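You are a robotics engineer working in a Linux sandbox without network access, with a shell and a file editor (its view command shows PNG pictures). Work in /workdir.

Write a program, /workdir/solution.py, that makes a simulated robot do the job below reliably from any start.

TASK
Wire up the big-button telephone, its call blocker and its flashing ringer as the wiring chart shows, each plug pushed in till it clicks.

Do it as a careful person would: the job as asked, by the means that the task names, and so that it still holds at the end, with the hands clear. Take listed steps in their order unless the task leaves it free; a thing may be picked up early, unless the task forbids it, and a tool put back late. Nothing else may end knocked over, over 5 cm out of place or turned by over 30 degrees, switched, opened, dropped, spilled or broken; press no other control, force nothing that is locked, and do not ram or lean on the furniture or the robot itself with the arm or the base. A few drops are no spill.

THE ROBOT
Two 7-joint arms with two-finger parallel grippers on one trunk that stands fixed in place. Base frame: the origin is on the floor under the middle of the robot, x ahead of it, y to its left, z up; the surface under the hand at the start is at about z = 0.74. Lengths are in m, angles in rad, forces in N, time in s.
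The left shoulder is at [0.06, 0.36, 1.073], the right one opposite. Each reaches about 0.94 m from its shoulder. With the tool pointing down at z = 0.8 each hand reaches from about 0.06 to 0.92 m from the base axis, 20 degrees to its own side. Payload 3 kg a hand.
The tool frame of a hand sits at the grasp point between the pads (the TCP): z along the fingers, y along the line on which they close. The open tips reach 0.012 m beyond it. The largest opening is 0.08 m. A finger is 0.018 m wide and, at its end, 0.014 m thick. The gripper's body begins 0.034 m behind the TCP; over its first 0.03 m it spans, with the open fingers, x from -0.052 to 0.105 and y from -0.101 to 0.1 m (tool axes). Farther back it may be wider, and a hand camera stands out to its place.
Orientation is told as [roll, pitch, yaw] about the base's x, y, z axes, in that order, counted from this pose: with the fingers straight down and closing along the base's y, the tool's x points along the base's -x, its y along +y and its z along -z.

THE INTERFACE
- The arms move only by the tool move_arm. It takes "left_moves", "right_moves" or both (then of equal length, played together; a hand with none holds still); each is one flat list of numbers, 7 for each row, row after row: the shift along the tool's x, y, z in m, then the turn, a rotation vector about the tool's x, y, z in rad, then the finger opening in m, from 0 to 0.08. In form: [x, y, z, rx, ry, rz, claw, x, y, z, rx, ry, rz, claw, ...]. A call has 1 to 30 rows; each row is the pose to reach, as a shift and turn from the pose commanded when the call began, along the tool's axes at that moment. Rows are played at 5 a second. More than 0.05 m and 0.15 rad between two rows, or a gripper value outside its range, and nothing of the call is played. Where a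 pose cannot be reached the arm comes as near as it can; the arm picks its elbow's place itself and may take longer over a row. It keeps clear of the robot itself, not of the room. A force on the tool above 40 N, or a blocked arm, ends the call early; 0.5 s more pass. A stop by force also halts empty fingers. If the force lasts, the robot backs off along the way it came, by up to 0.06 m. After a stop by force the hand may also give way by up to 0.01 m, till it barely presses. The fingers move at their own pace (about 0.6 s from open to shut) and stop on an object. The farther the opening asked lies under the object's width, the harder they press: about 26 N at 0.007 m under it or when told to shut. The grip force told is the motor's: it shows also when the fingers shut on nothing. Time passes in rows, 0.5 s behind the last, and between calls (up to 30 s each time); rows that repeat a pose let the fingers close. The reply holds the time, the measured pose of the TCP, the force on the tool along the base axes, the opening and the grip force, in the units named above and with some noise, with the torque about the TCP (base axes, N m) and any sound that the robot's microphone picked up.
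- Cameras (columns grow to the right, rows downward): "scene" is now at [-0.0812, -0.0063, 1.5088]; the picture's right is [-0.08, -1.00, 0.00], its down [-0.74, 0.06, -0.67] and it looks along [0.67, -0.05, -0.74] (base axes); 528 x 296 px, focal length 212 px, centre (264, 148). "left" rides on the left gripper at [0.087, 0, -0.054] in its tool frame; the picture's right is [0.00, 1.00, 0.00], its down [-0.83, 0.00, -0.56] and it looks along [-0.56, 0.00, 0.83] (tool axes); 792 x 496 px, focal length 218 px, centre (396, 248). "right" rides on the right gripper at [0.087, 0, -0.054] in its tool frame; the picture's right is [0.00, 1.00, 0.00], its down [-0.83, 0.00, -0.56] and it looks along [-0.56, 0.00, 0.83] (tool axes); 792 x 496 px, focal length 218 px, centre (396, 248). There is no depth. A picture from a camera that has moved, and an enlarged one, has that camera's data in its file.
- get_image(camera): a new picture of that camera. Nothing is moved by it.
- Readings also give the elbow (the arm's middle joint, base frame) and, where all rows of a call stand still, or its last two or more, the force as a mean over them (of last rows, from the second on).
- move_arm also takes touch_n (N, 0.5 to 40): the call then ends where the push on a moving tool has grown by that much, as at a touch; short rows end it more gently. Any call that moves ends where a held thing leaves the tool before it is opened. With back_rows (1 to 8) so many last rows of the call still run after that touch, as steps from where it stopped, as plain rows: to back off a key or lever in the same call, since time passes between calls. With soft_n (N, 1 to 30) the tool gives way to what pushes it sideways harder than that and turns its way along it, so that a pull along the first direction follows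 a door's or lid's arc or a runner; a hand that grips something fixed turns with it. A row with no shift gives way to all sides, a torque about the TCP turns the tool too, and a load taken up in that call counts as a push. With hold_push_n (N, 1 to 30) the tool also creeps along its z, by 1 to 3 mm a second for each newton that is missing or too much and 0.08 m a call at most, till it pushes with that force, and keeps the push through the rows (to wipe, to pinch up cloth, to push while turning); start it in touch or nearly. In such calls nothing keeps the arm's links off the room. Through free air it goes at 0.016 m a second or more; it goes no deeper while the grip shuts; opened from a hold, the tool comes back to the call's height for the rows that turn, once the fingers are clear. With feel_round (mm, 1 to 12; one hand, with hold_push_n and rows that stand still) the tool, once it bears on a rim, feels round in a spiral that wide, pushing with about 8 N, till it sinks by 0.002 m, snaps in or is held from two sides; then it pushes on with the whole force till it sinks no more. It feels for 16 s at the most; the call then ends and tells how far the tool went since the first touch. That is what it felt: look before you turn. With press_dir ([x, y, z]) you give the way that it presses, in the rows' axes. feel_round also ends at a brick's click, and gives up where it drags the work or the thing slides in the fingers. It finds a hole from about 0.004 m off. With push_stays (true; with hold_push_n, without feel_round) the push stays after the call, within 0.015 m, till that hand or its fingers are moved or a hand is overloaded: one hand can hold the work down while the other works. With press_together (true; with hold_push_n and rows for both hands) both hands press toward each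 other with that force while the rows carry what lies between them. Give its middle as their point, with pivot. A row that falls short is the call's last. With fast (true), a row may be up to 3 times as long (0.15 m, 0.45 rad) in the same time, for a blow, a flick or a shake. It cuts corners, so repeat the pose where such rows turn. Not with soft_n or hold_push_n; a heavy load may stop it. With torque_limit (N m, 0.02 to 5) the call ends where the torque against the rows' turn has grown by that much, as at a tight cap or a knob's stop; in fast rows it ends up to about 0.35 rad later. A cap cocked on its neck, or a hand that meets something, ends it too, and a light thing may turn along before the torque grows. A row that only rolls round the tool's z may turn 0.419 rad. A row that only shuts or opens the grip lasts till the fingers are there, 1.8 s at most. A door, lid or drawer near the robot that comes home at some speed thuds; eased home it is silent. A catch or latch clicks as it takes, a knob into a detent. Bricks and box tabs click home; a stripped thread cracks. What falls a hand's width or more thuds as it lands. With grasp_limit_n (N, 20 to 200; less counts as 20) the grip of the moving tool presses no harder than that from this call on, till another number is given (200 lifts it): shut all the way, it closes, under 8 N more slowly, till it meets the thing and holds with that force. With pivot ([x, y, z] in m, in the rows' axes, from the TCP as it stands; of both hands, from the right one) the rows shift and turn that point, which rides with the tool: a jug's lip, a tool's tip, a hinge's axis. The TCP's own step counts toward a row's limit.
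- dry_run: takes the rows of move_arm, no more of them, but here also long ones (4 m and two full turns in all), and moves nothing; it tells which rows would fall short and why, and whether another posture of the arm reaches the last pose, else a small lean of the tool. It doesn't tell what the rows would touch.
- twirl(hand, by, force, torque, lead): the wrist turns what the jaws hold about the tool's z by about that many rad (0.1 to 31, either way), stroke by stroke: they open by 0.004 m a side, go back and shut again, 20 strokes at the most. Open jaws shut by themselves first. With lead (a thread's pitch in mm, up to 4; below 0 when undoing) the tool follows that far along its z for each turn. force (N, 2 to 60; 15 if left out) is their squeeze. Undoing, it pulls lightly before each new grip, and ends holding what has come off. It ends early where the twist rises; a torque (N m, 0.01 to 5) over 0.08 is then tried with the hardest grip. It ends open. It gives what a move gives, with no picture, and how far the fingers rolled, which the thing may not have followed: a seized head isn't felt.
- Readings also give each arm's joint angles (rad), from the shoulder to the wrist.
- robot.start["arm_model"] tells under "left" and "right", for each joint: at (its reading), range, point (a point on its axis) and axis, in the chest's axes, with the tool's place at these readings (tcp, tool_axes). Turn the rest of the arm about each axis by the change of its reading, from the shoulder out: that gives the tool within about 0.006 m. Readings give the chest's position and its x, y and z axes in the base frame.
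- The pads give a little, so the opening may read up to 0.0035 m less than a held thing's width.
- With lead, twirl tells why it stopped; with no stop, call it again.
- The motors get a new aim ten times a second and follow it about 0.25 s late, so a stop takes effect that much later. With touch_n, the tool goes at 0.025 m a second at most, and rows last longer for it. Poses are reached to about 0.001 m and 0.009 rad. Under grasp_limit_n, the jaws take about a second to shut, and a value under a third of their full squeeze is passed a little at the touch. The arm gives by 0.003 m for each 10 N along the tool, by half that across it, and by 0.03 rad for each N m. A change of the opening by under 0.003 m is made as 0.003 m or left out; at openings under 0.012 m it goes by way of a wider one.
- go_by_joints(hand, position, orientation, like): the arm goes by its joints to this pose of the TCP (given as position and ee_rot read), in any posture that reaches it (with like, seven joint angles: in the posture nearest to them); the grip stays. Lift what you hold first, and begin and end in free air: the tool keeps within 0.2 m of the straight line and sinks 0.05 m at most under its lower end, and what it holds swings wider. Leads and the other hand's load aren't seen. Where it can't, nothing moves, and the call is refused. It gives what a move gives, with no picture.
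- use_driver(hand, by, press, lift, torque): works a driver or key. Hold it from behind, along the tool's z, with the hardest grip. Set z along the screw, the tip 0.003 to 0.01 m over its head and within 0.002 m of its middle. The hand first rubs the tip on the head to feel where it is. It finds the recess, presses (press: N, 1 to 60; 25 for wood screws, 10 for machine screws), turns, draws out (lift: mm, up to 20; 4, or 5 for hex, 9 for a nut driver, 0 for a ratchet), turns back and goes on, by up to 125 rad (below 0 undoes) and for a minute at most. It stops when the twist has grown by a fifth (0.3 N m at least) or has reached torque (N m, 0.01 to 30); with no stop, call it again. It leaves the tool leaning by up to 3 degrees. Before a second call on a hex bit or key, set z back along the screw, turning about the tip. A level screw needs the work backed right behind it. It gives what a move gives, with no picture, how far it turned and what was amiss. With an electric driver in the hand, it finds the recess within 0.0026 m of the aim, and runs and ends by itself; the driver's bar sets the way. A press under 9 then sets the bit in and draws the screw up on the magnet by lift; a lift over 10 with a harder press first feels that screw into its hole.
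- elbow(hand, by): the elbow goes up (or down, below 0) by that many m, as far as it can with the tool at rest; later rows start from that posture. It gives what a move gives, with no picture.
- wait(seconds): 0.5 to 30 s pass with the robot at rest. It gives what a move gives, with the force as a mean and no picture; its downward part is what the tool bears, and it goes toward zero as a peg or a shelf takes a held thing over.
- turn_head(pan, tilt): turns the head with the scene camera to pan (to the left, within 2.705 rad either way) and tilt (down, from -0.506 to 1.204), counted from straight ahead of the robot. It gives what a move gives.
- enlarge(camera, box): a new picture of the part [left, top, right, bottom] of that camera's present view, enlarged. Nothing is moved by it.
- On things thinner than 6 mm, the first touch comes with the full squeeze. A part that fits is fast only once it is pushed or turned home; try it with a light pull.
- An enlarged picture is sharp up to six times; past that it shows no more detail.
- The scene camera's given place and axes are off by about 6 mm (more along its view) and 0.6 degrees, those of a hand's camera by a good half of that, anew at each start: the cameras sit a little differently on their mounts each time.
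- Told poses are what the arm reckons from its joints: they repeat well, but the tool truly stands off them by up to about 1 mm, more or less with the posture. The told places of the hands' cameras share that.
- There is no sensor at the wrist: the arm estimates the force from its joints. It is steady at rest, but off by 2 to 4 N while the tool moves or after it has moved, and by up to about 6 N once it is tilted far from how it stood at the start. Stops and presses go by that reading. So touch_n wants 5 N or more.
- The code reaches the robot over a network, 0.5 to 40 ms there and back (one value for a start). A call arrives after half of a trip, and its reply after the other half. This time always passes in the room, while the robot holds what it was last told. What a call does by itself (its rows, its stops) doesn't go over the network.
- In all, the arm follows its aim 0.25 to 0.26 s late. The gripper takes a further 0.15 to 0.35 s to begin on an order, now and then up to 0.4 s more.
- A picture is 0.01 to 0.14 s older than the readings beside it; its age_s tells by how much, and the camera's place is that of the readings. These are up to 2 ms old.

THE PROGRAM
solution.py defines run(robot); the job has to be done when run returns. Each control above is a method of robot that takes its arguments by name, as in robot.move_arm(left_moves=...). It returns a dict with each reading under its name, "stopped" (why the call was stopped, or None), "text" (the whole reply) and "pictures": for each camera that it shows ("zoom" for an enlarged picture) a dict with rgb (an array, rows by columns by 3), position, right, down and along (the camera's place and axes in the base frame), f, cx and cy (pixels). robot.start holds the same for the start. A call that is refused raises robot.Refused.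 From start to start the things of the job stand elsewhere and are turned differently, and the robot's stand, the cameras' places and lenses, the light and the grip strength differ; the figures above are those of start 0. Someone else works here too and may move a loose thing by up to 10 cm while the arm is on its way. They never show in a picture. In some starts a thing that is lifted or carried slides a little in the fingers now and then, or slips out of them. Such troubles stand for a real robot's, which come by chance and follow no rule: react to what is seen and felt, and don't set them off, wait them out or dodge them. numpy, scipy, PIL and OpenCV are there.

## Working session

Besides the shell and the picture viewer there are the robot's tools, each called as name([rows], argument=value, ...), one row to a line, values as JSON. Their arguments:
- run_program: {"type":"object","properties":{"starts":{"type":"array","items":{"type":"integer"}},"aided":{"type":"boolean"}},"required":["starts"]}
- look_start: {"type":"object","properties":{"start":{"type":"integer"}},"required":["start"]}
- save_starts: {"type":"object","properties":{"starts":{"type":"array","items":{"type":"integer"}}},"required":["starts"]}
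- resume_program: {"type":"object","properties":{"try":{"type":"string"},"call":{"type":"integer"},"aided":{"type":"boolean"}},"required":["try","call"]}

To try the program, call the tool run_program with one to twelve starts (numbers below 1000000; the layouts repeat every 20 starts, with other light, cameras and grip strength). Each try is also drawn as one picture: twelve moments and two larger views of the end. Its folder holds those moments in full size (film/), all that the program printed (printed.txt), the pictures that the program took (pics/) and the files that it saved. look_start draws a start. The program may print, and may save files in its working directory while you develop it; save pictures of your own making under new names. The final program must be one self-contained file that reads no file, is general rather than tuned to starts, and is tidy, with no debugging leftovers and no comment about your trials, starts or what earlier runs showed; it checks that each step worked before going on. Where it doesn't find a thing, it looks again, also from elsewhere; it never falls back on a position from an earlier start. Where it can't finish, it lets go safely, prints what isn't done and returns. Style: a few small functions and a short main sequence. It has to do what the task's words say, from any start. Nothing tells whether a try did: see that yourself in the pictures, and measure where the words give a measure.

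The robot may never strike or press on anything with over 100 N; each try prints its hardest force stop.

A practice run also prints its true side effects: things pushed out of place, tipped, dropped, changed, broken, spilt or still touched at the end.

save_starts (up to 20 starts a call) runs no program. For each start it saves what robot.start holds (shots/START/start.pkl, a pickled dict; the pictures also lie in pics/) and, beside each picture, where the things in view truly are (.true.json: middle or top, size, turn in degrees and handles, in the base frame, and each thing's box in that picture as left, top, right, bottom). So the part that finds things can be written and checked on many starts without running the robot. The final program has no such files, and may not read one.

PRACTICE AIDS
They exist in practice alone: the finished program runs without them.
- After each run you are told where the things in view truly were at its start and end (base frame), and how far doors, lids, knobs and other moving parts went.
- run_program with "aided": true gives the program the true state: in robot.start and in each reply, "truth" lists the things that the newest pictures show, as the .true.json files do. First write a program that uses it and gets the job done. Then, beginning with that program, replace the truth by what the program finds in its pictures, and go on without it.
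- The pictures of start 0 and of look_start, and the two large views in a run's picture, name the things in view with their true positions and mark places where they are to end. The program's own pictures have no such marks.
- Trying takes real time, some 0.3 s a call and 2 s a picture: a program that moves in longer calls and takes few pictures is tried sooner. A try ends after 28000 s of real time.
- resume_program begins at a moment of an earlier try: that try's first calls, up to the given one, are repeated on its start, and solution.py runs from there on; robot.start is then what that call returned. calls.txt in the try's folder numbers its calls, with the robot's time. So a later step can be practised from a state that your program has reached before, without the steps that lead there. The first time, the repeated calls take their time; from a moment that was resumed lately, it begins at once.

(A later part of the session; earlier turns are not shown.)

View /workdir/runs/041_start217/film.png

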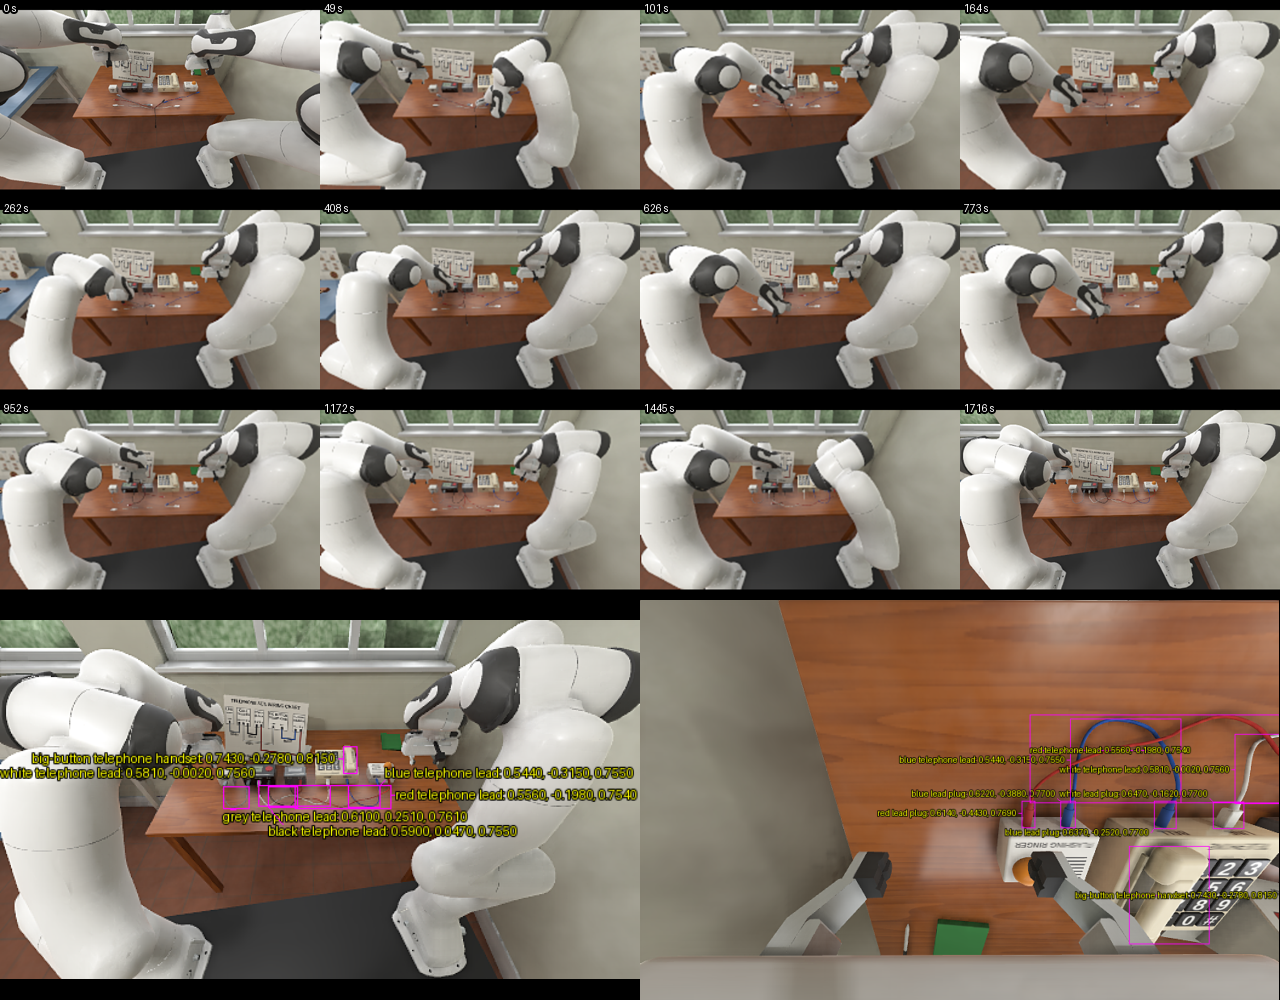

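```bash
cd /workdir && cat > last.py <<'P'
# python3 last.py run_start : the four last enlarged survey pictures -> tmp/v.png
import sys,glob,cv2,numpy as np
fs=sorted(glob.glob(f'/workdir/runs/{sys.argv[1]}/pics/*zoom*.png'),key=lambda f:int(f.split('/')[-1].split('_')[0]))[-4:]
ims=[cv2.resize(cv2.imread(f),(792,496)) for f in fs]
cv2.imwrite('/workdir/tmp/v.png',np.vstack([np.hstack(ims[:2]),np.hstack(ims[2:])]))
P
python3 last.py 041_start217; head -3 runs/041_start217/calls.txt
```

```text
1 0.0 s enlarge
2 0.3 s enlarge
3 2.7 s move_arm
```

View /workdir/tmp/v.png

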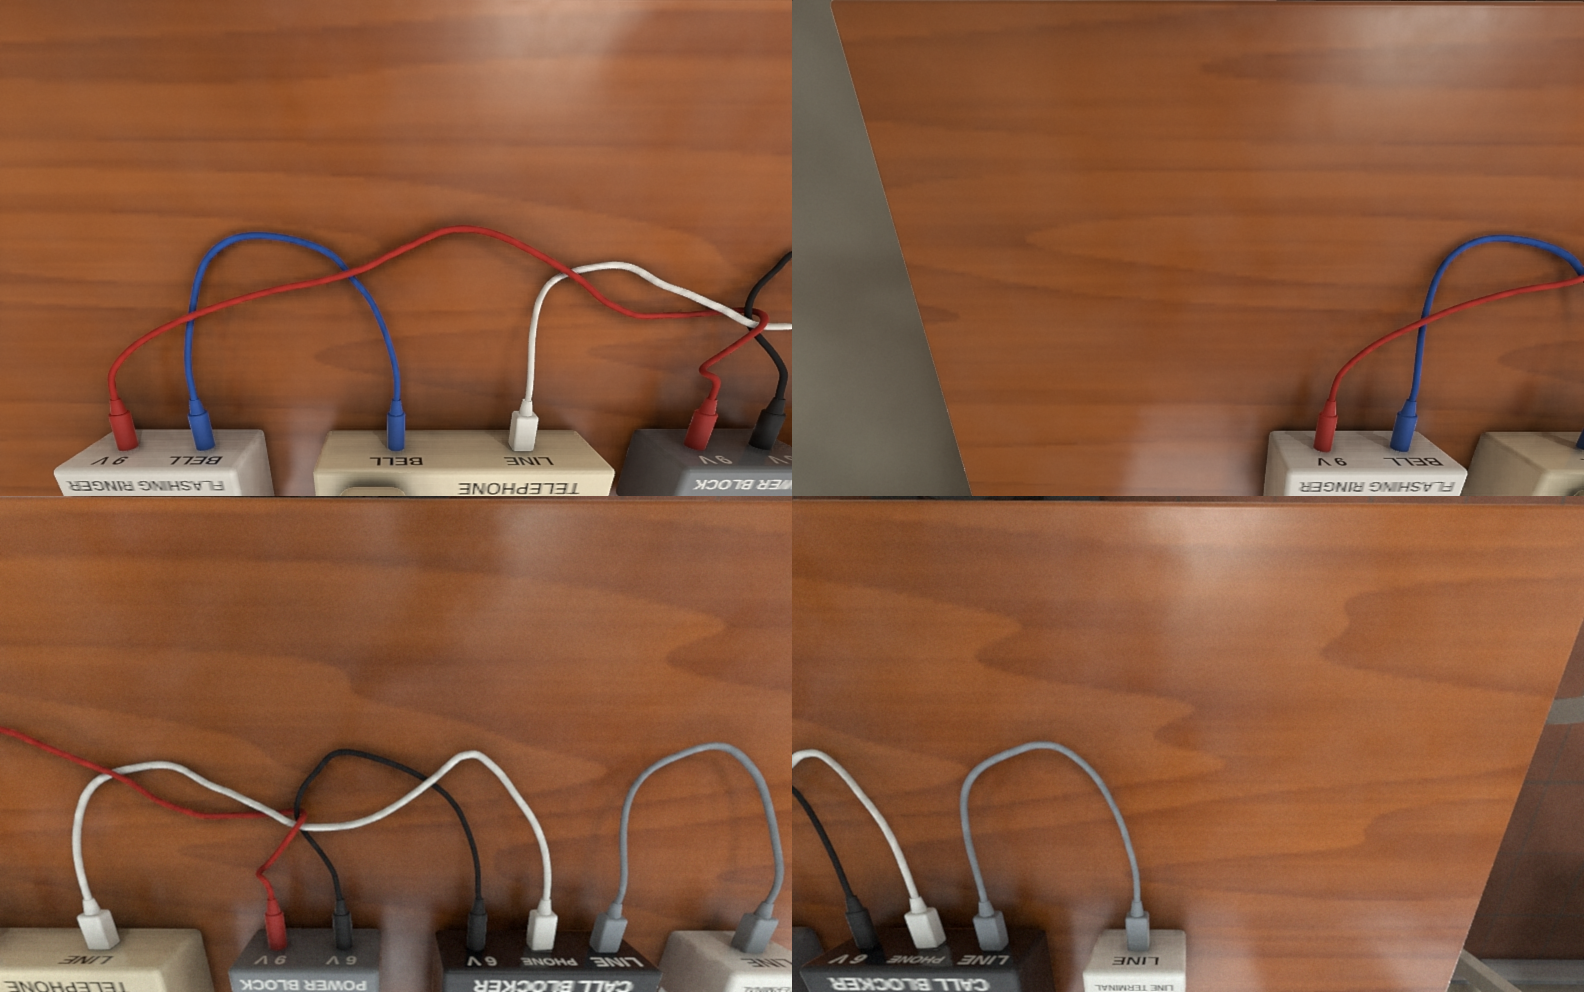

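```bash
cd /workdir && cat > seat.py <<'P'
# rows: start, then x y (mm) of grey,grey,white,black,black,red,white(phone),blue(phone),blue,red
import sys,numpy as np
S=np.array([0,104,150,196,291,339,465,555,692,748]); fixed=[0,1,2,3,4,5,8,9]
for l in sys.stdin:
    w=l.split(); p=np.array(w[1:],float).reshape(10,2); q=p[fixed]
    u=np.linalg.svd(q-q.mean(0))[2][0]; u*=np.sign(u@(p[-1]-p[0])); n=np.array([u[1],-u[0]])
    s=(p-p[0])@u-S; d=(p-q.mean(0))@n
    print(w[0],'along err',abs(s[fixed]).max().round(1),'out',d[fixed].round(1),'phone spacing',np.linalg.norm(p[6]-p[7]).round(1),'phone d',d[6:8].round(1))
P
python3 seat.py <<'E'
202 700 536 709 433 714 387 716 341 725 246 731 199 746 63 756 -27 768 -152 771 -208
204 701 406 707 302 710 256 711 211 717 115 719 68 729 -59 735 -149 742 -285 742 -341
206 799 307 795 203 795 157 791 111 788 16 788 -32 788 -143 786 -232 781 -385 776 -441
207 653 327 659 223 660 176 661 131 667 36 669 -12 675 -140 671 -230 690 -364 691 -420
208 649 229 639 125 635 79 629 34 619 -61 615 -109 608 -222 599 -311 584 -460 578 -516
210 749 362 758 258 762 212 765 166 773 71 779 24 794 -113 802 -202 812 -328 815 -384
212 805 247 795 143 790 97 785 52 776 -43 771 -90 761 -225 754 -315 740 -442 733 -498
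215 687 483 692 380 693 333 693 287 697 192 698 144 706 19 709 -71 713 -208 714 -264
216 644 403 635 299 631 253 625 207 617 113 614 65 607 -65 599 -154 587 -287 580 -343
217 697 300 686 196 679 150 673 105 663 10 658 -37 647 -162 637 -252 622 -388 614 -443
218 737 381 736 277 735 232 733 186 730 90 730 43 730 -103 728 -193 724 -310 721 -366
219 703 408 699 304 697 258 693 213 690 117 689 70 687 -76 683 -166 679 -283 675 -339
E
cmp solution.py tmp/solution_041.py
```

```text
202 along err 0.6 out [-1.5 -0.4 -0.9  1.6  2.   0.6 -1.9  0.6] phone spacing 90.6 phone d [-1.1 -2.2]
204 along err 0.7 out [-0.3 -0.4 -0.7  0.8  0.3  1.  -1.9  1.2] phone spacing 90.2 phone d [-1.8 -2.7]
206 along err 0.4 out [-1.1 -0.  -1.3  1.4  1.8  0.5 -2.3  1.1] phone spacing 89.0 phone d [-2.6 -3.1]
207 along err 1.2 out [-0.8 -1.3  0.1  1.5  0.5  1.  -1.5  0.5] phone spacing 90.1 phone d [ 1.7 10.5]
208 along err 0.7 out [-0.8 -0.7 -1.   0.7  1.7  1.2 -1.  -0.2] phone spacing 89.5 phone d [-2.5 -1.9]
210 along err 1.0 out [-0.8 -0.4 -0.2  0.9  1.5 -0.2 -1.4  0.7] phone spacing 89.4 phone d [-2.8 -2.8]
212 along err 0.7 out [-0.8 -0.7 -0.1  0.7  0.6  1.2 -1.3  0.4] phone spacing 90.3 phone d [-1.7 -3.2]
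215 along err 0.9 out [-0.1 -1.3 -0.6  1.1  0.5  1.3 -0.9  0.1] phone spacing 90.0 phone d [-2.2 -1.9]
216 along err 0.9 out [-1.1 -0.8 -0.6  1.5  1.6  0.6 -1.8  0.5] phone spacing 89.4 phone d [-3.2 -2.6]
217 along err 1.1 out [-1.1 -1.5  0.4  1.5  1.1  0.9 -1.6  0.4] phone spacing 90.6 phone d [-1.8 -1.7]
218 along err 1.0 out [ 0.3 -0.8 -0.8  0.3  1.2  0.3 -1.2  0.7] phone spacing 90.0 phone d [-2.8 -2.7]
219 along err 0.8 out [-1.3 -0.9 -0.6  1.8  1.5  0.8 -1.7  0.4] phone spacing 90.1 phone d [-2.4 -1.5]
```

run_program(starts=[220,221,223,225,229,231,233,234,237,242,247,251])

```text
start 220: the program ran to its end; ended at 1349 s after 877 calls; force stops 1, the hardest at 40 N; side effects: none; picture: runs/042_start220/film.png
truly, at the start (base frame, m): grey telephone lead middle [0.569, 0.105, 0.743]; grey lead plug middle [0.603, 0.254, 0.746], turned -13.0 degrees; grey lead plug middle [0.533, -0.043, 0.746], turned 167.0 degrees; white telephone lead middle [0.474, -0.033, 0.743]; white lead plug middle [0.468, 0.223, 0.746], turned -6.0 degrees; white lead plug middle [0.467, -0.289, 0.746], turned 180.0 degrees; blue telephone lead middle [0.486, -0.252, 0.743]; blue lead plug middle [0.493, -0.083, 0.746], turned -2.0 degrees; blue lead plug middle [0.48, -0.42, 0.746], turned 178.0 degrees; black telephone lead middle [0.569, -0.119, 0.743]; black lead plug middle [0.576, 0.038, 0.746], turned -3.0 degrees; black lead plug middle [0.562, -0.275, 0.746], turned 177.0 degrees; red telephone lead middle [0.462, 0.01, 0.744]; red lead plug middle [0.517, 0.309, 0.746], turned -2.0 degrees; red lead plug middle [0.404, -0.29, 0.746], turned 169.0 degrees; big-button telephone handset middle [0.714, -0.301, 0.815], turned -92.0 degrees
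truly, at the end (base frame, m): grey telephone lead middle [0.542, 0.218, 0.761]; grey lead plug middle [0.624, 0.273, 0.77], turned -92.0 degrees; grey lead plug middle [0.622, 0.168, 0.77], turned -92.0 degrees; white telephone lead middle [0.518, -0.043, 0.755]; white lead plug middle [0.62, 0.122, 0.77], turned -91.0 degrees; white lead plug middle [0.61, -0.192, 0.77], turned -92.0 degrees; blue telephone lead middle [0.52, -0.34, 0.756]; blue lead plug middle [0.608, -0.282, 0.77], turned -92.0 degrees; blue lead plug middle [0.603, -0.419, 0.77], turned -92.0 degrees; black telephone lead middle [0.533, 0.025, 0.756]; black lead plug middle [0.617, 0.077, 0.77], turned -92.0 degrees; black lead plug middle [0.614, -0.019, 0.77], turned -91.0 degrees; red telephone lead middle [0.49, -0.262, 0.751]; red lead plug middle [0.611, -0.066, 0.77], turned -91.0 degrees; red lead plug middle [0.599, -0.475, 0.77], turned -92.0 degrees; big-button telephone handset middle [0.715, -0.301, 0.815], turned -92.0 degrees
Done: all ten plugs have clicked in.

start 221: the program ran to its end; ended at 1524 s after 1008 calls; force stops 0; side effects: none; picture: runs/042_start221/film.png
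truly, at the start (base frame, m): grey telephone lead middle [0.643, 0.125, 0.746]; grey lead plug middle [0.678, 0.274, 0.746], turned -12.0 degrees; grey lead plug middle [0.596, -0.021, 0.746], turned 159.0 degrees; white telephone lead middle [0.633, -0.119, 0.743]; white lead plug middle [0.621, 0.138, 0.746], turned 3.0 degrees; white lead plug middle [0.643, -0.377, 0.746], turned -178.0 degrees; blue telephone lead middle [0.605, -0.332, 0.743]; blue lead plug middle [0.643, -0.168, 0.746], turned -15.0 degrees; blue lead plug middle [0.568, -0.497, 0.746], turned 167.0 degrees; black telephone lead middle [0.693, -0.092, 0.743]; black lead plug middle [0.722, 0.061, 0.746], turned -11.0 degrees; black lead plug middle [0.663, -0.246, 0.746], turned 169.0 degrees; red telephone lead middle [0.566, -0.023, 0.743]; red lead plug middle [0.592, 0.282, 0.746], turned -5.0 degrees; red lead plug middle [0.542, -0.328, 0.746], turned 175.0 degrees; big-button telephone handset middle [0.825, -0.281, 0.815], turned -97.0 degrees
truly, at the end (base frame, m): grey telephone lead middle [0.673, 0.244, 0.759]; grey lead plug middle [0.757, 0.295, 0.77], turned -94.0 degrees; grey lead plug middle [0.751, 0.191, 0.771], turned -93.0 degrees; white telephone lead middle [0.632, -0.014, 0.751]; white lead plug middle [0.749, 0.145, 0.77], turned -92.0 degrees; white lead plug middle [0.734, -0.175, 0.769], turned -93.0 degrees; blue telephone lead middle [0.64, -0.32, 0.756]; blue lead plug middle [0.729, -0.265, 0.77], turned -93.0 degrees; blue lead plug middle [0.722, -0.396, 0.77], turned -94.0 degrees; black telephone lead middle [0.66, 0.048, 0.757]; black lead plug middle [0.744, 0.099, 0.77], turned -93.0 degrees; black lead plug middle [0.74, 0.004, 0.77], turned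 -93.0 degrees; red telephone lead middle [0.603, -0.245, 0.751]; red lead plug middle [0.737, -0.044, 0.77], turned -93.0 degrees; red lead plug middle [0.716, -0.452, 0.77], turned -94.0 degrees; big-button telephone handset middle [0.836, -0.286, 0.815], turned -93.0 degrees
Done: all ten plugs have clicked in.

start 223: the program ran to its end; ended at 1138 s after 759 calls; force stops 0; side effects: none; picture: runs/042_start223/film.png
truly, at the start (base frame, m): grey telephone lead middle [0.624, 0.117, 0.743]; grey lead plug middle [0.615, 0.27, 0.746], turned 3.0 degrees; grey lead plug middle [0.631, -0.036, 0.746], turned -177.0 degrees; white telephone lead middle [0.663, -0.158, 0.744]; white lead plug middle [0.693, 0.095, 0.746], turned 3.0 degrees; white lead plug middle [0.646, -0.411, 0.75], turned -175.0 degrees; blue telephone lead middle [0.638, -0.349, 0.743]; blue lead plug middle [0.609, -0.183, 0.746], turned 10.0 degrees; blue lead plug middle [0.665, -0.515, 0.746], turned -172.0 degrees; black telephone lead middle [0.685, -0.196, 0.773]; black lead plug middle [0.655, -0.058, 0.746], turned -4.0 degrees; black lead plug middle [0.791, -0.284, 0.804], turned -112.0 degrees; red telephone lead middle [0.571, -0.038, 0.743]; red lead plug middle [0.564, 0.268, 0.746], turned 1.0 degrees; red lead plug middle [0.578, -0.344, 0.746], turned -179.0 degrees; big-button telephone handset middle [0.791, -0.321, 0.815], turned -104.0 degrees
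truly, at the end (base frame, m): grey telephone lead middle [0.685, 0.214, 0.76]; grey lead plug middle [0.772, 0.261, 0.77], turned -96.0 degrees; grey lead plug middle [0.761, 0.158, 0.77], turned -97.0 degrees; white telephone lead middle [0.631, -0.042, 0.752]; white lead plug middle [0.755, 0.112, 0.77], turned -96.0 degrees; white lead plug middle [0.72, -0.217, 0.77], turned -98.0 degrees; blue telephone lead middle [0.617, -0.365, 0.755]; blue lead plug middle [0.711, -0.307, 0.77], turned -96.0 degrees; blue lead plug middle [0.697, -0.427, 0.77], turned -96.0 degrees; black telephone lead middle [0.661, 0.022, 0.757]; black lead plug middle [0.75, 0.067, 0.77], turned -96.0 degrees; black lead plug middle [0.739, -0.028, 0.77], turned -96.0 degrees; red telephone lead middle [0.589, -0.269, 0.751]; red lead plug middle [0.733, -0.075, 0.77], turned -96.0 degrees; red lead plug middle [0.689, -0.482, 0.77], turned -97.0 degrees; big-button telephone handset middle [0.816, -0.334, 0.815], turned -96.0 degrees
Done: all ten plugs have clicked in.

start 225: the program ran to its end; ended at 1327 s after 875 calls; force stops 2, the hardest at 40 N; side effects: none; picture: runs/042_start225/film.png
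truly, at the start (base frame, m): grey telephone lead middle [0.592, 0.205, 0.743]; grey lead plug middle [0.61, 0.357, 0.746], turned -7.0 degrees; grey lead plug middle [0.572, 0.053, 0.746], turned 173.0 degrees; white telephone lead middle [0.556, -0.128, 0.743]; white lead plug middle [0.524, 0.127, 0.746], turned 7.0 degrees; white lead plug middle [0.588, -0.385, 0.746], turned -173.0 degrees; blue telephone lead middle [0.503, -0.166, 0.743]; blue lead plug middle [0.505, 0.003, 0.746], turned -1.0 degrees; blue lead plug middle [0.501, -0.334, 0.746], turned 179.0 degrees; black telephone lead middle [0.601, 0.004, 0.743]; black lead plug middle [0.62, 0.159, 0.746], turned -7.0 degrees; black lead plug middle [0.581, -0.151, 0.746], turned 173.0 degrees; red telephone lead middle [0.48, -0.007, 0.743]; red lead plug middle [0.493, 0.299, 0.746], turned -2.0 degrees; red lead plug middle [0.467, -0.313, 0.746], turned 178.0 degrees; big-button telephone handset middle [0.752, -0.246, 0.815], turned -96.0 degrees
truly, at the end (base frame, m): grey telephone lead middle [0.62, 0.285, 0.76]; grey lead plug middle [0.707, 0.333, 0.77], turned -96.0 degrees; grey lead plug middle [0.696, 0.229, 0.77], turned -96.0 degrees; white telephone lead middle [0.564, 0.026, 0.751]; white lead plug middle [0.69, 0.183, 0.77], turned -95.0 degrees; white lead plug middle [0.658, -0.13, 0.77], turned -96.0 degrees; blue telephone lead middle [0.556, -0.267, 0.76]; blue lead plug middle [0.648, -0.219, 0.77], turned 83.0 degrees; blue lead plug middle [0.632, -0.355, 0.77], turned 84.0 degrees; black telephone lead middle [0.596, 0.092, 0.756]; black lead plug middle [0.683, 0.138, 0.77], turned -97.0 degrees; black lead plug middle [0.673, 0.043, 0.77], turned -96.0 degrees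; red telephone lead middle [0.538, -0.213, 0.754]; red lead plug middle [0.668, -0.004, 0.77], turned 84.0 degrees; red lead plug middle [0.624, -0.411, 0.77], turned 83.0 degrees; big-button telephone handset middle [0.753, -0.246, 0.815], turned -96.0 degrees
Done: all ten plugs have clicked in.

start 229: the program ran to its end; ended at 1542 s after 995 calls; force stops 0; side effects: none; picture: runs/042_start229/film.png
truly, at the start (base frame, m): grey telephone lead middle [0.682, 0.25, 0.743]; grey lead plug middle [0.657, 0.401, 0.746], turned 9.0 degrees; grey lead plug middle [0.706, 0.099, 0.746], turned -171.0 degrees; white telephone lead middle [0.686, 0.025, 0.743]; white lead plug middle [0.663, 0.281, 0.746], turned 7.0 degrees; white lead plug middle [0.711, -0.23, 0.746], turned -169.0 degrees; blue telephone lead middle [0.68, -0.173, 0.743]; blue lead plug middle [0.631, -0.012, 0.746], turned 16.0 degrees; blue lead plug middle [0.728, -0.335, 0.746], turned -165.0 degrees; black telephone lead middle [0.561, -0.054, 0.744]; black lead plug middle [0.458, -0.012, 0.669], turned 159.0 degrees; black lead plug middle [0.701, -0.112, 0.747], turned -137.0 degrees; red telephone lead middle [0.537, 0.058, 0.743]; red lead plug middle [0.493, 0.361, 0.746], turned 8.0 degrees; red lead plug middle [0.583, -0.245, 0.746], turned -172.0 degrees; big-button telephone handset middle [0.829, -0.125, 0.815], turned -83.0 degrees
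truly, at the end (base frame, m): grey telephone lead middle [0.62, 0.373, 0.756]; grey lead plug middle [0.696, 0.435, 0.77], turned -86.0 degrees; grey lead plug middle [0.704, 0.331, 0.77], turned -85.0 degrees; white telephone lead middle [0.668, 0.076, 0.753]; white lead plug middle [0.709, 0.284, 0.77], turned -83.0 degrees; white lead plug middle [0.737, -0.035, 0.77], turned -84.0 degrees; blue telephone lead middle [0.695, -0.151, 0.759]; blue lead plug middle [0.746, -0.124, 0.77], turned -84.0 degrees; blue lead plug middle [0.756, -0.254, 0.77], turned -87.0 degrees; black telephone lead middle [0.68, 0.228, 0.764]; black lead plug middle [0.71, 0.239, 0.769], turned -86.0 degrees; black lead plug middle [0.719, 0.145, 0.77], turned -71.0 degrees; red telephone lead middle [0.62, -0.121, 0.751]; red lead plug middle [0.724, 0.097, 0.77], turned -85.0 degrees; red lead plug middle [0.759, -0.311, 0.77], turned -85.0 degrees; big-button telephone handset middle [0.852, -0.129, 0.815], turned -84.0 degrees
Done: all ten plugs have clicked in.

start 231: the program ran to its end; ended at 1509 s after 1014 calls; force stops 0; side effects: none; picture: runs/042_start231/film.png
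truly, at the start (base frame, m): grey telephone lead middle [0.62, 0.225, 0.743]; grey lead plug middle [0.595, 0.376, 0.746], turned 6.0 degrees; grey lead plug middle [0.653, 0.075, 0.746], turned -168.0 degrees; white telephone lead middle [0.569, 0.014, 0.743]; white lead plug middle [0.495, 0.261, 0.746], turned 12.0 degrees; white lead plug middle [0.651, -0.231, 0.746], turned -164.0 degrees; blue telephone lead middle [0.56, -0.165, 0.743]; blue lead plug middle [0.534, 0.001, 0.746], turned 14.0 degrees; blue lead plug middle [0.566, -0.333, 0.746], turned 179.0 degrees; black telephone lead middle [0.632, 0.021, 0.743]; black lead plug middle [0.633, 0.177, 0.746], turned -4.0 degrees; black lead plug middle [0.638, -0.135, 0.746], turned -178.0 degrees; red telephone lead middle [0.563, -0.03, 0.744]; red lead plug middle [0.596, 0.272, 0.746], turned -6.0 degrees; red lead plug middle [0.526, -0.332, 0.746], turned 177.0 degrees; big-button telephone handset middle [0.773, -0.114, 0.815], turned -87.0 degrees
truly, at the end (base frame, m): grey telephone lead middle [0.56, 0.391, 0.754]; grey lead plug middle [0.638, 0.45, 0.77], turned -88.0 degrees; grey lead plug middle [0.643, 0.346, 0.769], turned -86.0 degrees; white telephone lead middle [0.543, 0.134, 0.752]; white lead plug middle [0.646, 0.3, 0.77], turned -87.0 degrees; white lead plug middle [0.661, -0.014, 0.77], turned -89.0 degrees; blue telephone lead middle [0.583, -0.182, 0.756]; blue lead plug middle [0.666, -0.104, 0.77], turned -87.0 degrees; blue lead plug middle [0.672, -0.241, 0.77], turned -87.0 degrees; black telephone lead middle [0.609, 0.237, 0.757]; black lead plug middle [0.645, 0.254, 0.77], turned 89.0 degrees; black lead plug middle [0.65, 0.159, 0.769], turned 94.0 degrees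; red telephone lead middle [0.543, -0.084, 0.751]; red lead plug middle [0.652, 0.111, 0.77], turned -87.0 degrees; red lead plug middle [0.673, -0.297, 0.769], turned -88.0 degrees; big-button telephone handset middle [0.788, -0.113, 0.815], turned -87.0 degrees
Done: all ten plugs have clicked in.

start 233: the program ran to its end; ended at 1285 s after 855 calls; force stops 1, the hardest at 40 N; side effects: none; picture: runs/042_start233/film.png
truly, at the start (base frame, m): grey telephone lead middle [0.625, 0.203, 0.743]; grey lead plug middle [0.601, 0.354, 0.746], turned 9.0 degrees; grey lead plug middle [0.647, 0.052, 0.746], turned -171.0 degrees; white telephone lead middle [0.616, -0.143, 0.743]; white lead plug middle [0.603, 0.112, 0.746], turned 2.0 degrees; white lead plug middle [0.612, -0.399, 0.746], turned -174.0 degrees; blue telephone lead middle [0.688, -0.194, 0.743]; blue lead plug middle [0.692, -0.025, 0.746], turned -1.0 degrees; blue lead plug middle [0.684, -0.362, 0.746], turned 179.0 degrees; black telephone lead middle [0.725, -0.181, 0.743]; black lead plug middle [0.721, -0.025, 0.746], turned 1.0 degrees; black lead plug middle [0.728, -0.337, 0.746], turned -179.0 degrees; red telephone lead middle [0.582, -0.035, 0.743]; red lead plug middle [0.545, 0.268, 0.746], turned 8.0 degrees; red lead plug middle [0.644, -0.332, 0.746], turned -160.0 degrees; big-button telephone handset middle [0.853, -0.237, 0.815], turned -92.0 degrees
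truly, at the end (base frame, m): grey telephone lead middle [0.676, 0.284, 0.761]; grey lead plug middle [0.758, 0.341, 0.77], turned -90.0 degrees; grey lead plug middle [0.757, 0.237, 0.77], turned -90.0 degrees; white telephone lead middle [0.648, 0.023, 0.753]; white lead plug middle [0.758, 0.191, 0.77], turned -90.0 degrees; white lead plug middle [0.756, -0.132, 0.77], turned -91.0 degrees; blue telephone lead middle [0.669, -0.291, 0.757]; blue lead plug middle [0.756, -0.221, 0.77], turned -91.0 degrees; blue lead plug middle [0.755, -0.351, 0.77], turned -90.0 degrees; black telephone lead middle [0.672, 0.091, 0.756]; black lead plug middle [0.754, 0.145, 0.77], turned -91.0 degrees; black lead plug middle [0.754, 0.05, 0.77], turned -90.0 degrees; red telephone lead middle [0.633, -0.203, 0.75]; red lead plug middle [0.754, 0.002, 0.77], turned -91.0 degrees; red lead plug middle [0.752, -0.407, 0.77], turned -90.0 degrees; big-button telephone handset middle [0.863, -0.237, 0.815], turned -90.0 degrees
Done: all ten plugs have clicked in.

start 234: the program ran to its end; ended at 1148 s after 779 calls; force stops 0; side effects: none; picture: runs/042_start234/film.png
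truly, at the start (base frame, m): grey telephone lead middle [0.703, 0.216, 0.743]; grey lead plug middle [0.731, 0.366, 0.746], turned -11.0 degrees; grey lead plug middle [0.673, 0.066, 0.746], turned 169.0 degrees; white telephone lead middle [0.655, 0.027, 0.743]; white lead plug middle [0.662, 0.285, 0.746], turned -2.0 degrees; white lead plug middle [0.646, -0.231, 0.746], turned 178.0 degrees; blue telephone lead middle [0.684, -0.248, 0.743]; blue lead plug middle [0.677, -0.079, 0.746], turned 2.0 degrees; blue lead plug middle [0.69, -0.416, 0.746], turned -178.0 degrees; black telephone lead middle [0.715, -0.024, 0.743]; black lead plug middle [0.719, 0.132, 0.746], turned -2.0 degrees; black lead plug middle [0.709, -0.18, 0.746], turned 178.0 degrees; red telephone lead middle [0.61, -0.035, 0.743]; red lead plug middle [0.585, 0.27, 0.746], turned 5.0 degrees; red lead plug middle [0.636, -0.34, 0.746], turned -175.0 degrees; big-button telephone handset middle [0.869, -0.231, 0.815], turned -90.0 degrees
truly, at the end (base frame, m): grey telephone lead middle [0.706, 0.294, 0.76]; grey lead plug middle [0.788, 0.349, 0.77], turned -93.0 degrees; grey lead plug middle [0.786, 0.244, 0.77], turned -92.0 degrees; white telephone lead middle [0.672, 0.036, 0.752]; white lead plug middle [0.784, 0.198, 0.77], turned -91.0 degrees; white lead plug middle [0.777, -0.124, 0.77], turned -89.0 degrees; blue telephone lead middle [0.686, -0.281, 0.756]; blue lead plug middle [0.775, -0.213, 0.77], turned -91.0 degrees; blue lead plug middle [0.771, -0.344, 0.77], turned -91.0 degrees; black telephone lead middle [0.697, 0.1, 0.759]; black lead plug middle [0.781, 0.153, 0.77], turned -92.0 degrees; black lead plug middle [0.778, 0.057, 0.77], turned -91.0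 degrees; red telephone lead middle [0.65, -0.195, 0.751]; red lead plug middle [0.777, 0.01, 0.77], turned -92.0 degrees; red lead plug middle [0.767, -0.399, 0.77], turned -92.0 degrees; big-button telephone handset middle [0.882, -0.231, 0.815], turned -91.0 degrees
Done: all ten plugs have clicked in.

start 237: the program ran to its end; ended at 1577 s after 1012 calls; force stops 0; side effects: none; picture: runs/042_start237/film.png
truly, at the start (base frame, m): grey telephone lead middle [0.577, 0.122, 0.745]; grey lead plug middle [0.663, 0.248, 0.746], turned -39.0 degrees; grey lead plug middle [0.519, -0.017, 0.746], turned 165.0 degrees; white telephone lead middle [0.505, 0.011, 0.743]; white lead plug middle [0.551, 0.264, 0.746], turned -8.0 degrees; white lead plug middle [0.474, -0.244, 0.746], turned 175.0 degrees; blue telephone lead middle [0.57, -0.318, 0.743]; blue lead plug middle [0.532, -0.154, 0.746], turned 14.0 degrees; blue lead plug middle [0.606, -0.483, 0.746], turned -167.0 degrees; black telephone lead middle [0.443, -0.068, 0.723]; black lead plug middle [0.382, -0.054, 0.612], turned -129.0 degrees; black lead plug middle [0.549, -0.143, 0.747], turned 49.0 degrees; red telephone lead middle [0.543, -0.013, 0.746]; red lead plug middle [0.615, 0.267, 0.746], turned -16.0 degrees; red lead plug middle [0.545, -0.296, 0.746], turned 170.0 degrees; big-button telephone handset middle [0.742, -0.278, 0.815], turned -96.0 degrees
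truly, at the end (base frame, m): grey telephone lead middle [0.61, 0.251, 0.76]; grey lead plug middle [0.697, 0.3, 0.77], turned -96.0 degrees; grey lead plug middle [0.686, 0.197, 0.77], turned -96.0 degrees; white telephone lead middle [0.553, 0.004, 0.752]; white lead plug middle [0.681, 0.151, 0.77], turned -95.0 degrees; white lead plug middle [0.648, -0.162, 0.77], turned -96.0 degrees; blue telephone lead middle [0.543, -0.314, 0.755]; blue lead plug middle [0.637, -0.251, 0.77], turned -96.0 degrees; blue lead plug middle [0.621, -0.388, 0.77], turned -96.0 degrees; black telephone lead middle [0.586, 0.067, 0.762]; black lead plug middle [0.673, 0.105, 0.769], turned 82.0 degrees; black lead plug middle [0.663, 0.011, 0.77], turned 84.0 degrees; red telephone lead middle [0.533, -0.226, 0.769]; red lead plug middle [0.658, -0.037, 0.77], turned 91.0 degrees; red lead plug middle [0.614, -0.443, 0.77], turned 79.0 degrees; big-button telephone handset middle [0.743, -0.278, 0.815], turned -96.0 degrees
Done: all ten plugs have clicked in.

start 242: the program ran to its end; ended at 1188 s after 812 calls; force stops 0; side effects: none; picture: runs/042_start242/film.png
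truly, at the start (base frame, m): grey telephone lead middle [0.653, 0.407, 0.743]; grey lead plug middle [0.666, 0.56, 0.746], turned -5.0 degrees; grey lead plug middle [0.638, 0.255, 0.746], turned 173.0 degrees; white telephone lead middle [0.614, 0.006, 0.743]; white lead plug middle [0.589, 0.263, 0.746], turned 5.0 degrees; white lead plug middle [0.638, -0.251, 0.746], turned -175.0 degrees; blue telephone lead middle [0.696, -0.059, 0.743]; blue lead plug middle [0.668, 0.107, 0.746], turned 9.0 degrees; blue lead plug middle [0.723, -0.225, 0.746], turned -171.0 degrees; black telephone lead middle [0.576, 0.167, 0.747]; black lead plug middle [0.682, 0.28, 0.746], turned -38.0 degrees; black lead plug middle [0.473, 0.073, 0.705], turned 137.0 degrees; red telephone lead middle [0.574, 0.245, 0.743]; red lead plug middle [0.558, 0.551, 0.746], turned 3.0 degrees; red lead plug middle [0.591, -0.061, 0.746], turned -177.0 degrees
truly, at the end (base frame, m): grey telephone lead middle [0.625, 0.471, 0.76]; grey lead plug middle [0.699, 0.536, 0.77], turned -84.0 degrees; grey lead plug middle [0.71, 0.433, 0.77], turned -84.0 degrees; white telephone lead middle [0.624, 0.209, 0.752]; white lead plug middle [0.714, 0.387, 0.77], turned -84.0 degrees; white lead plug middle [0.747, 0.062, 0.77], turned -85.0 degrees; blue telephone lead middle [0.675, -0.104, 0.756]; blue lead plug middle [0.756, -0.028, 0.77], turned -85.0 degrees; blue lead plug middle [0.767, -0.153, 0.77], turned -84.0 degrees; black telephone lead middle [0.672, 0.325, 0.766]; black lead plug middle [0.725, 0.247, 0.77], turned -86.0 degrees; black lead plug middle [0.717, 0.341, 0.77], turned -84.0 degrees; red telephone lead middle [0.63, -0.02, 0.751]; red lead plug middle [0.731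, 0.199, 0.77], turned -85.0 degrees; red lead plug middle [0.771, -0.208, 0.77], turned -85.0 degrees; big-button telephone handset middle [0.864, -0.033, 0.815], turned -84.0 degrees
Done: all ten plugs have clicked in.

start 247: the program ran to its end; ended at 1678 s after 1102 calls; force stops 0; side effects: none; picture: runs/042_start247/film.png
truly, at the start (base frame, m): grey telephone lead middle [0.572, 0.19, 0.743]; grey lead plug middle [0.583, 0.343, 0.746], turned -4.0 degrees; grey lead plug middle [0.56, 0.038, 0.746], turned 176.0 degrees; white telephone lead middle [0.597, -0.035, 0.743]; white lead plug middle [0.634, 0.22, 0.746], turned -9.0 degrees; white lead plug middle [0.558, -0.29, 0.746], turned 173.0 degrees; blue telephone lead middle [0.594, -0.279, 0.743]; blue lead plug middle [0.6, -0.111, 0.746], turned -1.0 degrees; blue lead plug middle [0.592, -0.448, 0.746], turned 180.0 degrees; black telephone lead middle [0.63, -0.072, 0.743]; black lead plug middle [0.638, 0.084, 0.746], turned -3.0 degrees; black lead plug middle [0.62, -0.228, 0.746], turned 177.0 degrees; red telephone lead middle [0.544, -0.029, 0.744]; red lead plug middle [0.625, -0.323, 0.746], turned -170.0 degrees; big-button telephone handset middle [0.774, -0.248, 0.815], turned -92.0 degrees; big-button telephone middle [0.776, -0.188, 0.773], turned -92.0 degrees
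truly, at the end (base frame, m): grey telephone lead middle [0.593, 0.251, 0.755]; grey lead plug middle [0.653, 0.327, 0.77], turned -89.0 degrees; grey lead plug middle [0.659, 0.223, 0.77], turned -86.0 degrees; white telephone lead middle [0.562, -0.002, 0.753]; white lead plug middle [0.661, 0.177, 0.77], turned -87.0 degrees; white lead plug middle [0.673, -0.152, 0.77], turned -88.0 degrees; blue telephone lead middle [0.598, -0.312, 0.755]; blue lead plug middle [0.68, -0.242, 0.77], turned -86.0 degrees; blue lead plug middle [0.69, -0.364, 0.77], turned -87.0 degrees; black telephone lead middle [0.584, 0.064, 0.761]; black lead plug middle [0.661, 0.13, 0.769], turned -84.0 degrees; black lead plug middle [0.667, 0.036, 0.77], turned -86.0 degrees; red telephone lead middle [0.558, -0.226, 0.751]; red lead plug middle [0.669, -0.012, 0.77], turned -86.0 degrees; red lead plug middle [0.691, -0.42, 0.77], turned -88.0 degrees; big-button telephone handset middle [0.788, -0.249, 0.815], turned -86.0 degrees
Done: all ten plugs have clicked in.

start 251: the program ran to its end; ended at 3905 s after 2430 calls; force stops 1, the hardest at 40 N; side effects: none; picture: runs/042_start251/film.png
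truly, at the start (base frame, m): grey telephone lead middle [0.62, 0.225, 0.743]; grey lead plug middle [0.595, 0.376, 0.746], turned 6.0 degrees; grey lead plug middle [0.653, 0.075, 0.746], turned -167.0 degrees; white telephone lead middle [0.569, 0.014, 0.743]; white lead plug middle [0.495, 0.261, 0.746], turned 12.0 degrees; white lead plug middle [0.651, -0.231, 0.746], turned -164.0 degrees; blue telephone lead middle [0.56, -0.165, 0.743]; blue lead plug middle [0.534, 0.001, 0.746], turned 14.0 degrees; blue lead plug middle [0.566, -0.333, 0.746], turned 179.0 degrees; black telephone lead middle [0.632, 0.021, 0.743]; black lead plug middle [0.633, 0.178, 0.746], turned -4.0 degrees; black lead plug middle [0.638, -0.135, 0.746], turned -178.0 degrees; red telephone lead middle [0.563, -0.03, 0.744]; red lead plug middle [0.596, 0.272, 0.746], turned -6.0 degrees; red lead plug middle [0.527, -0.332, 0.746], turned 177.0 degrees; big-button telephone handset middle [0.773, -0.114, 0.815], turned -87.0 degrees
truly, at the end (base frame, m): grey telephone lead middle [0.557, 0.394, 0.764]; grey lead plug middle [0.637, 0.451, 0.77], turned -90.0 degrees; grey lead plug middle [0.642, 0.346, 0.77], turned -87.0 degrees; white telephone lead middle [0.542, 0.132, 0.76]; white lead plug middle [0.644, 0.3, 0.77], turned 94.0 degrees; white lead plug middle [0.662, -0.014, 0.77], turned 94.0 degrees; blue telephone lead middle [0.583, -0.168, 0.76]; blue lead plug middle [0.666, -0.104, 0.77], turned -87.0 degrees; blue lead plug middle [0.673, -0.241, 0.77], turned -88.0 degrees; black telephone lead middle [0.565, 0.199, 0.76]; black lead plug middle [0.645, 0.254, 0.77], turned -88.0 degrees; black lead plug middle [0.65, 0.159, 0.77], turned -88.0 degrees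; red telephone lead middle [0.548, -0.079, 0.753]; red lead plug middle [0.652, 0.111, 0.77], turned 92.0 degrees; red lead plug middle [0.673, -0.297, 0.77], turned 92.0 degrees; big-button telephone handset middle [0.775, -0.113, 0.815], turned -87.0 degrees
Done: all ten plugs have clicked in.
```

```bash
cd /workdir && cmp solution.py tmp/solution_041.py; python3 seat.py <<'E'
220 624 273 622 168 620 122 617 77 614 -19 611 -66 610 -192 608 -282 603 -419 599 -475
221 757 295 751 191 749 145 744 99 740 4 737 -44 734 -175 729 -265 722 -396 716 -452
223 772 261 761 158 755 112 750 67 739 -28 733 -75 720 -217 711 -307 697 -427 689 -482
225 707 333 696 229 690 183 683 138 673 43 668 -4 658 -130 648 -219 632 -355 624 -411
229 696 435 704 331 709 284 710 239 719 145 724 97 737 -35 746 -124 756 -254 759 -311
231 638 450 643 346 646 300 645 254 650 159 652 111 661 -14 666 -104 672 -241 673 -297
233 758 341 757 237 758 191 754 145 754 50 754 2 756 -132 756 -221 755 -351 752 -407
234 788 349 786 244 784 198 781 153 778 57 777 10 777 -124 775 -213 771 -344 767 -399
237 697 300 686 197 681 151 673 105 663 11 658 -37 648 -162 637 -251 621 -388 614 -443
242 699 536 710 433 714 387 717 341 725 247 731 199 747 62 756 -28 767 -153 771 -208
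247 653 327 659 223 661 177 661 130 667 36 669 -12 673 -152 680 -242 690 -364 691 -420
251 637 451 642 346 644 300 645 254 650 159 652 111 662 -14 666 -104 673 -241 673 -297
E
python3 last.py 042_start229; cp tmp/v.png tmp/v229.png; python3 last.py 042_start251; cp tmp/v.png tmp/v251.png
```

```text
220 along err 1.2 out [ 0.1 -1.4 -0.9  0.7  0.5  2.  -1.6  0.6] phone spacing 90.0 phone d [-1.2 -2.1]
221 along err 0.6 out [-1.1 -0.5 -0.9  1.7  0.7  1.2 -2.1  0.9] phone spacing 90.1 phone d [-2.6 -2.3]
223 along err 0.8 out [-0.5 -0.8  0.1  0.1  0.6  1.4 -1.4  0.5] phone spacing 90.4 phone d [-1.2 -2.2]
225 along err 1.0 out [-0.9 -1.3 -0.4  1.6  1.2  1.  -1.5  0.3] phone spacing 89.6 phone d [-2.8 -2.6]
229 along err 1.6 out [-1.1 -0.1 -1.   1.9  1.   0.2 -1.4  0.5] phone spacing 89.5 phone d [-1.4 -2.7]
231 along err 0.3 out [-0.8 -0.8 -1.6  1.7  1.2  1.5 -1.5  0.2] phone spacing 90.1 phone d [-1.4 -2.1]
233 along err 0.0 out [-0.9 -0.5 -1.8  2.   1.4  1.1 -2.   0.7] phone spacing 89.0 phone d [-1.7 -2.2]
234 along err 1.2 out [-0.7 -1.4 -0.7  1.2  1.6  1.4 -2.   0.6] phone spacing 89.0 phone d [-2.2 -2.5]
237 along err 0.5 out [-0.6 -1.1 -1.2  1.7  1.3  1.  -1.  -0.1] phone spacing 89.7 phone d [-2.9 -1.8]
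242 along err 0.8 out [-0.3 -1.2 -0.7  0.7  1.9  0.6 -1.1  0.2] phone spacing 90.4 phone d [-2.1 -2.3]
247 along err 1.1 out [-0.6 -1.1 -0.7  1.7  0.6  1.1 -1.5  0.5] phone spacing 90.3 phone d [4.4 2.2]
251 along err 1.3 out [-0.9 -0.6 -0.3  1.   0.8  1.2 -2.   0.8] phone spacing 90.1 phone d [-2.4 -1.9]
```

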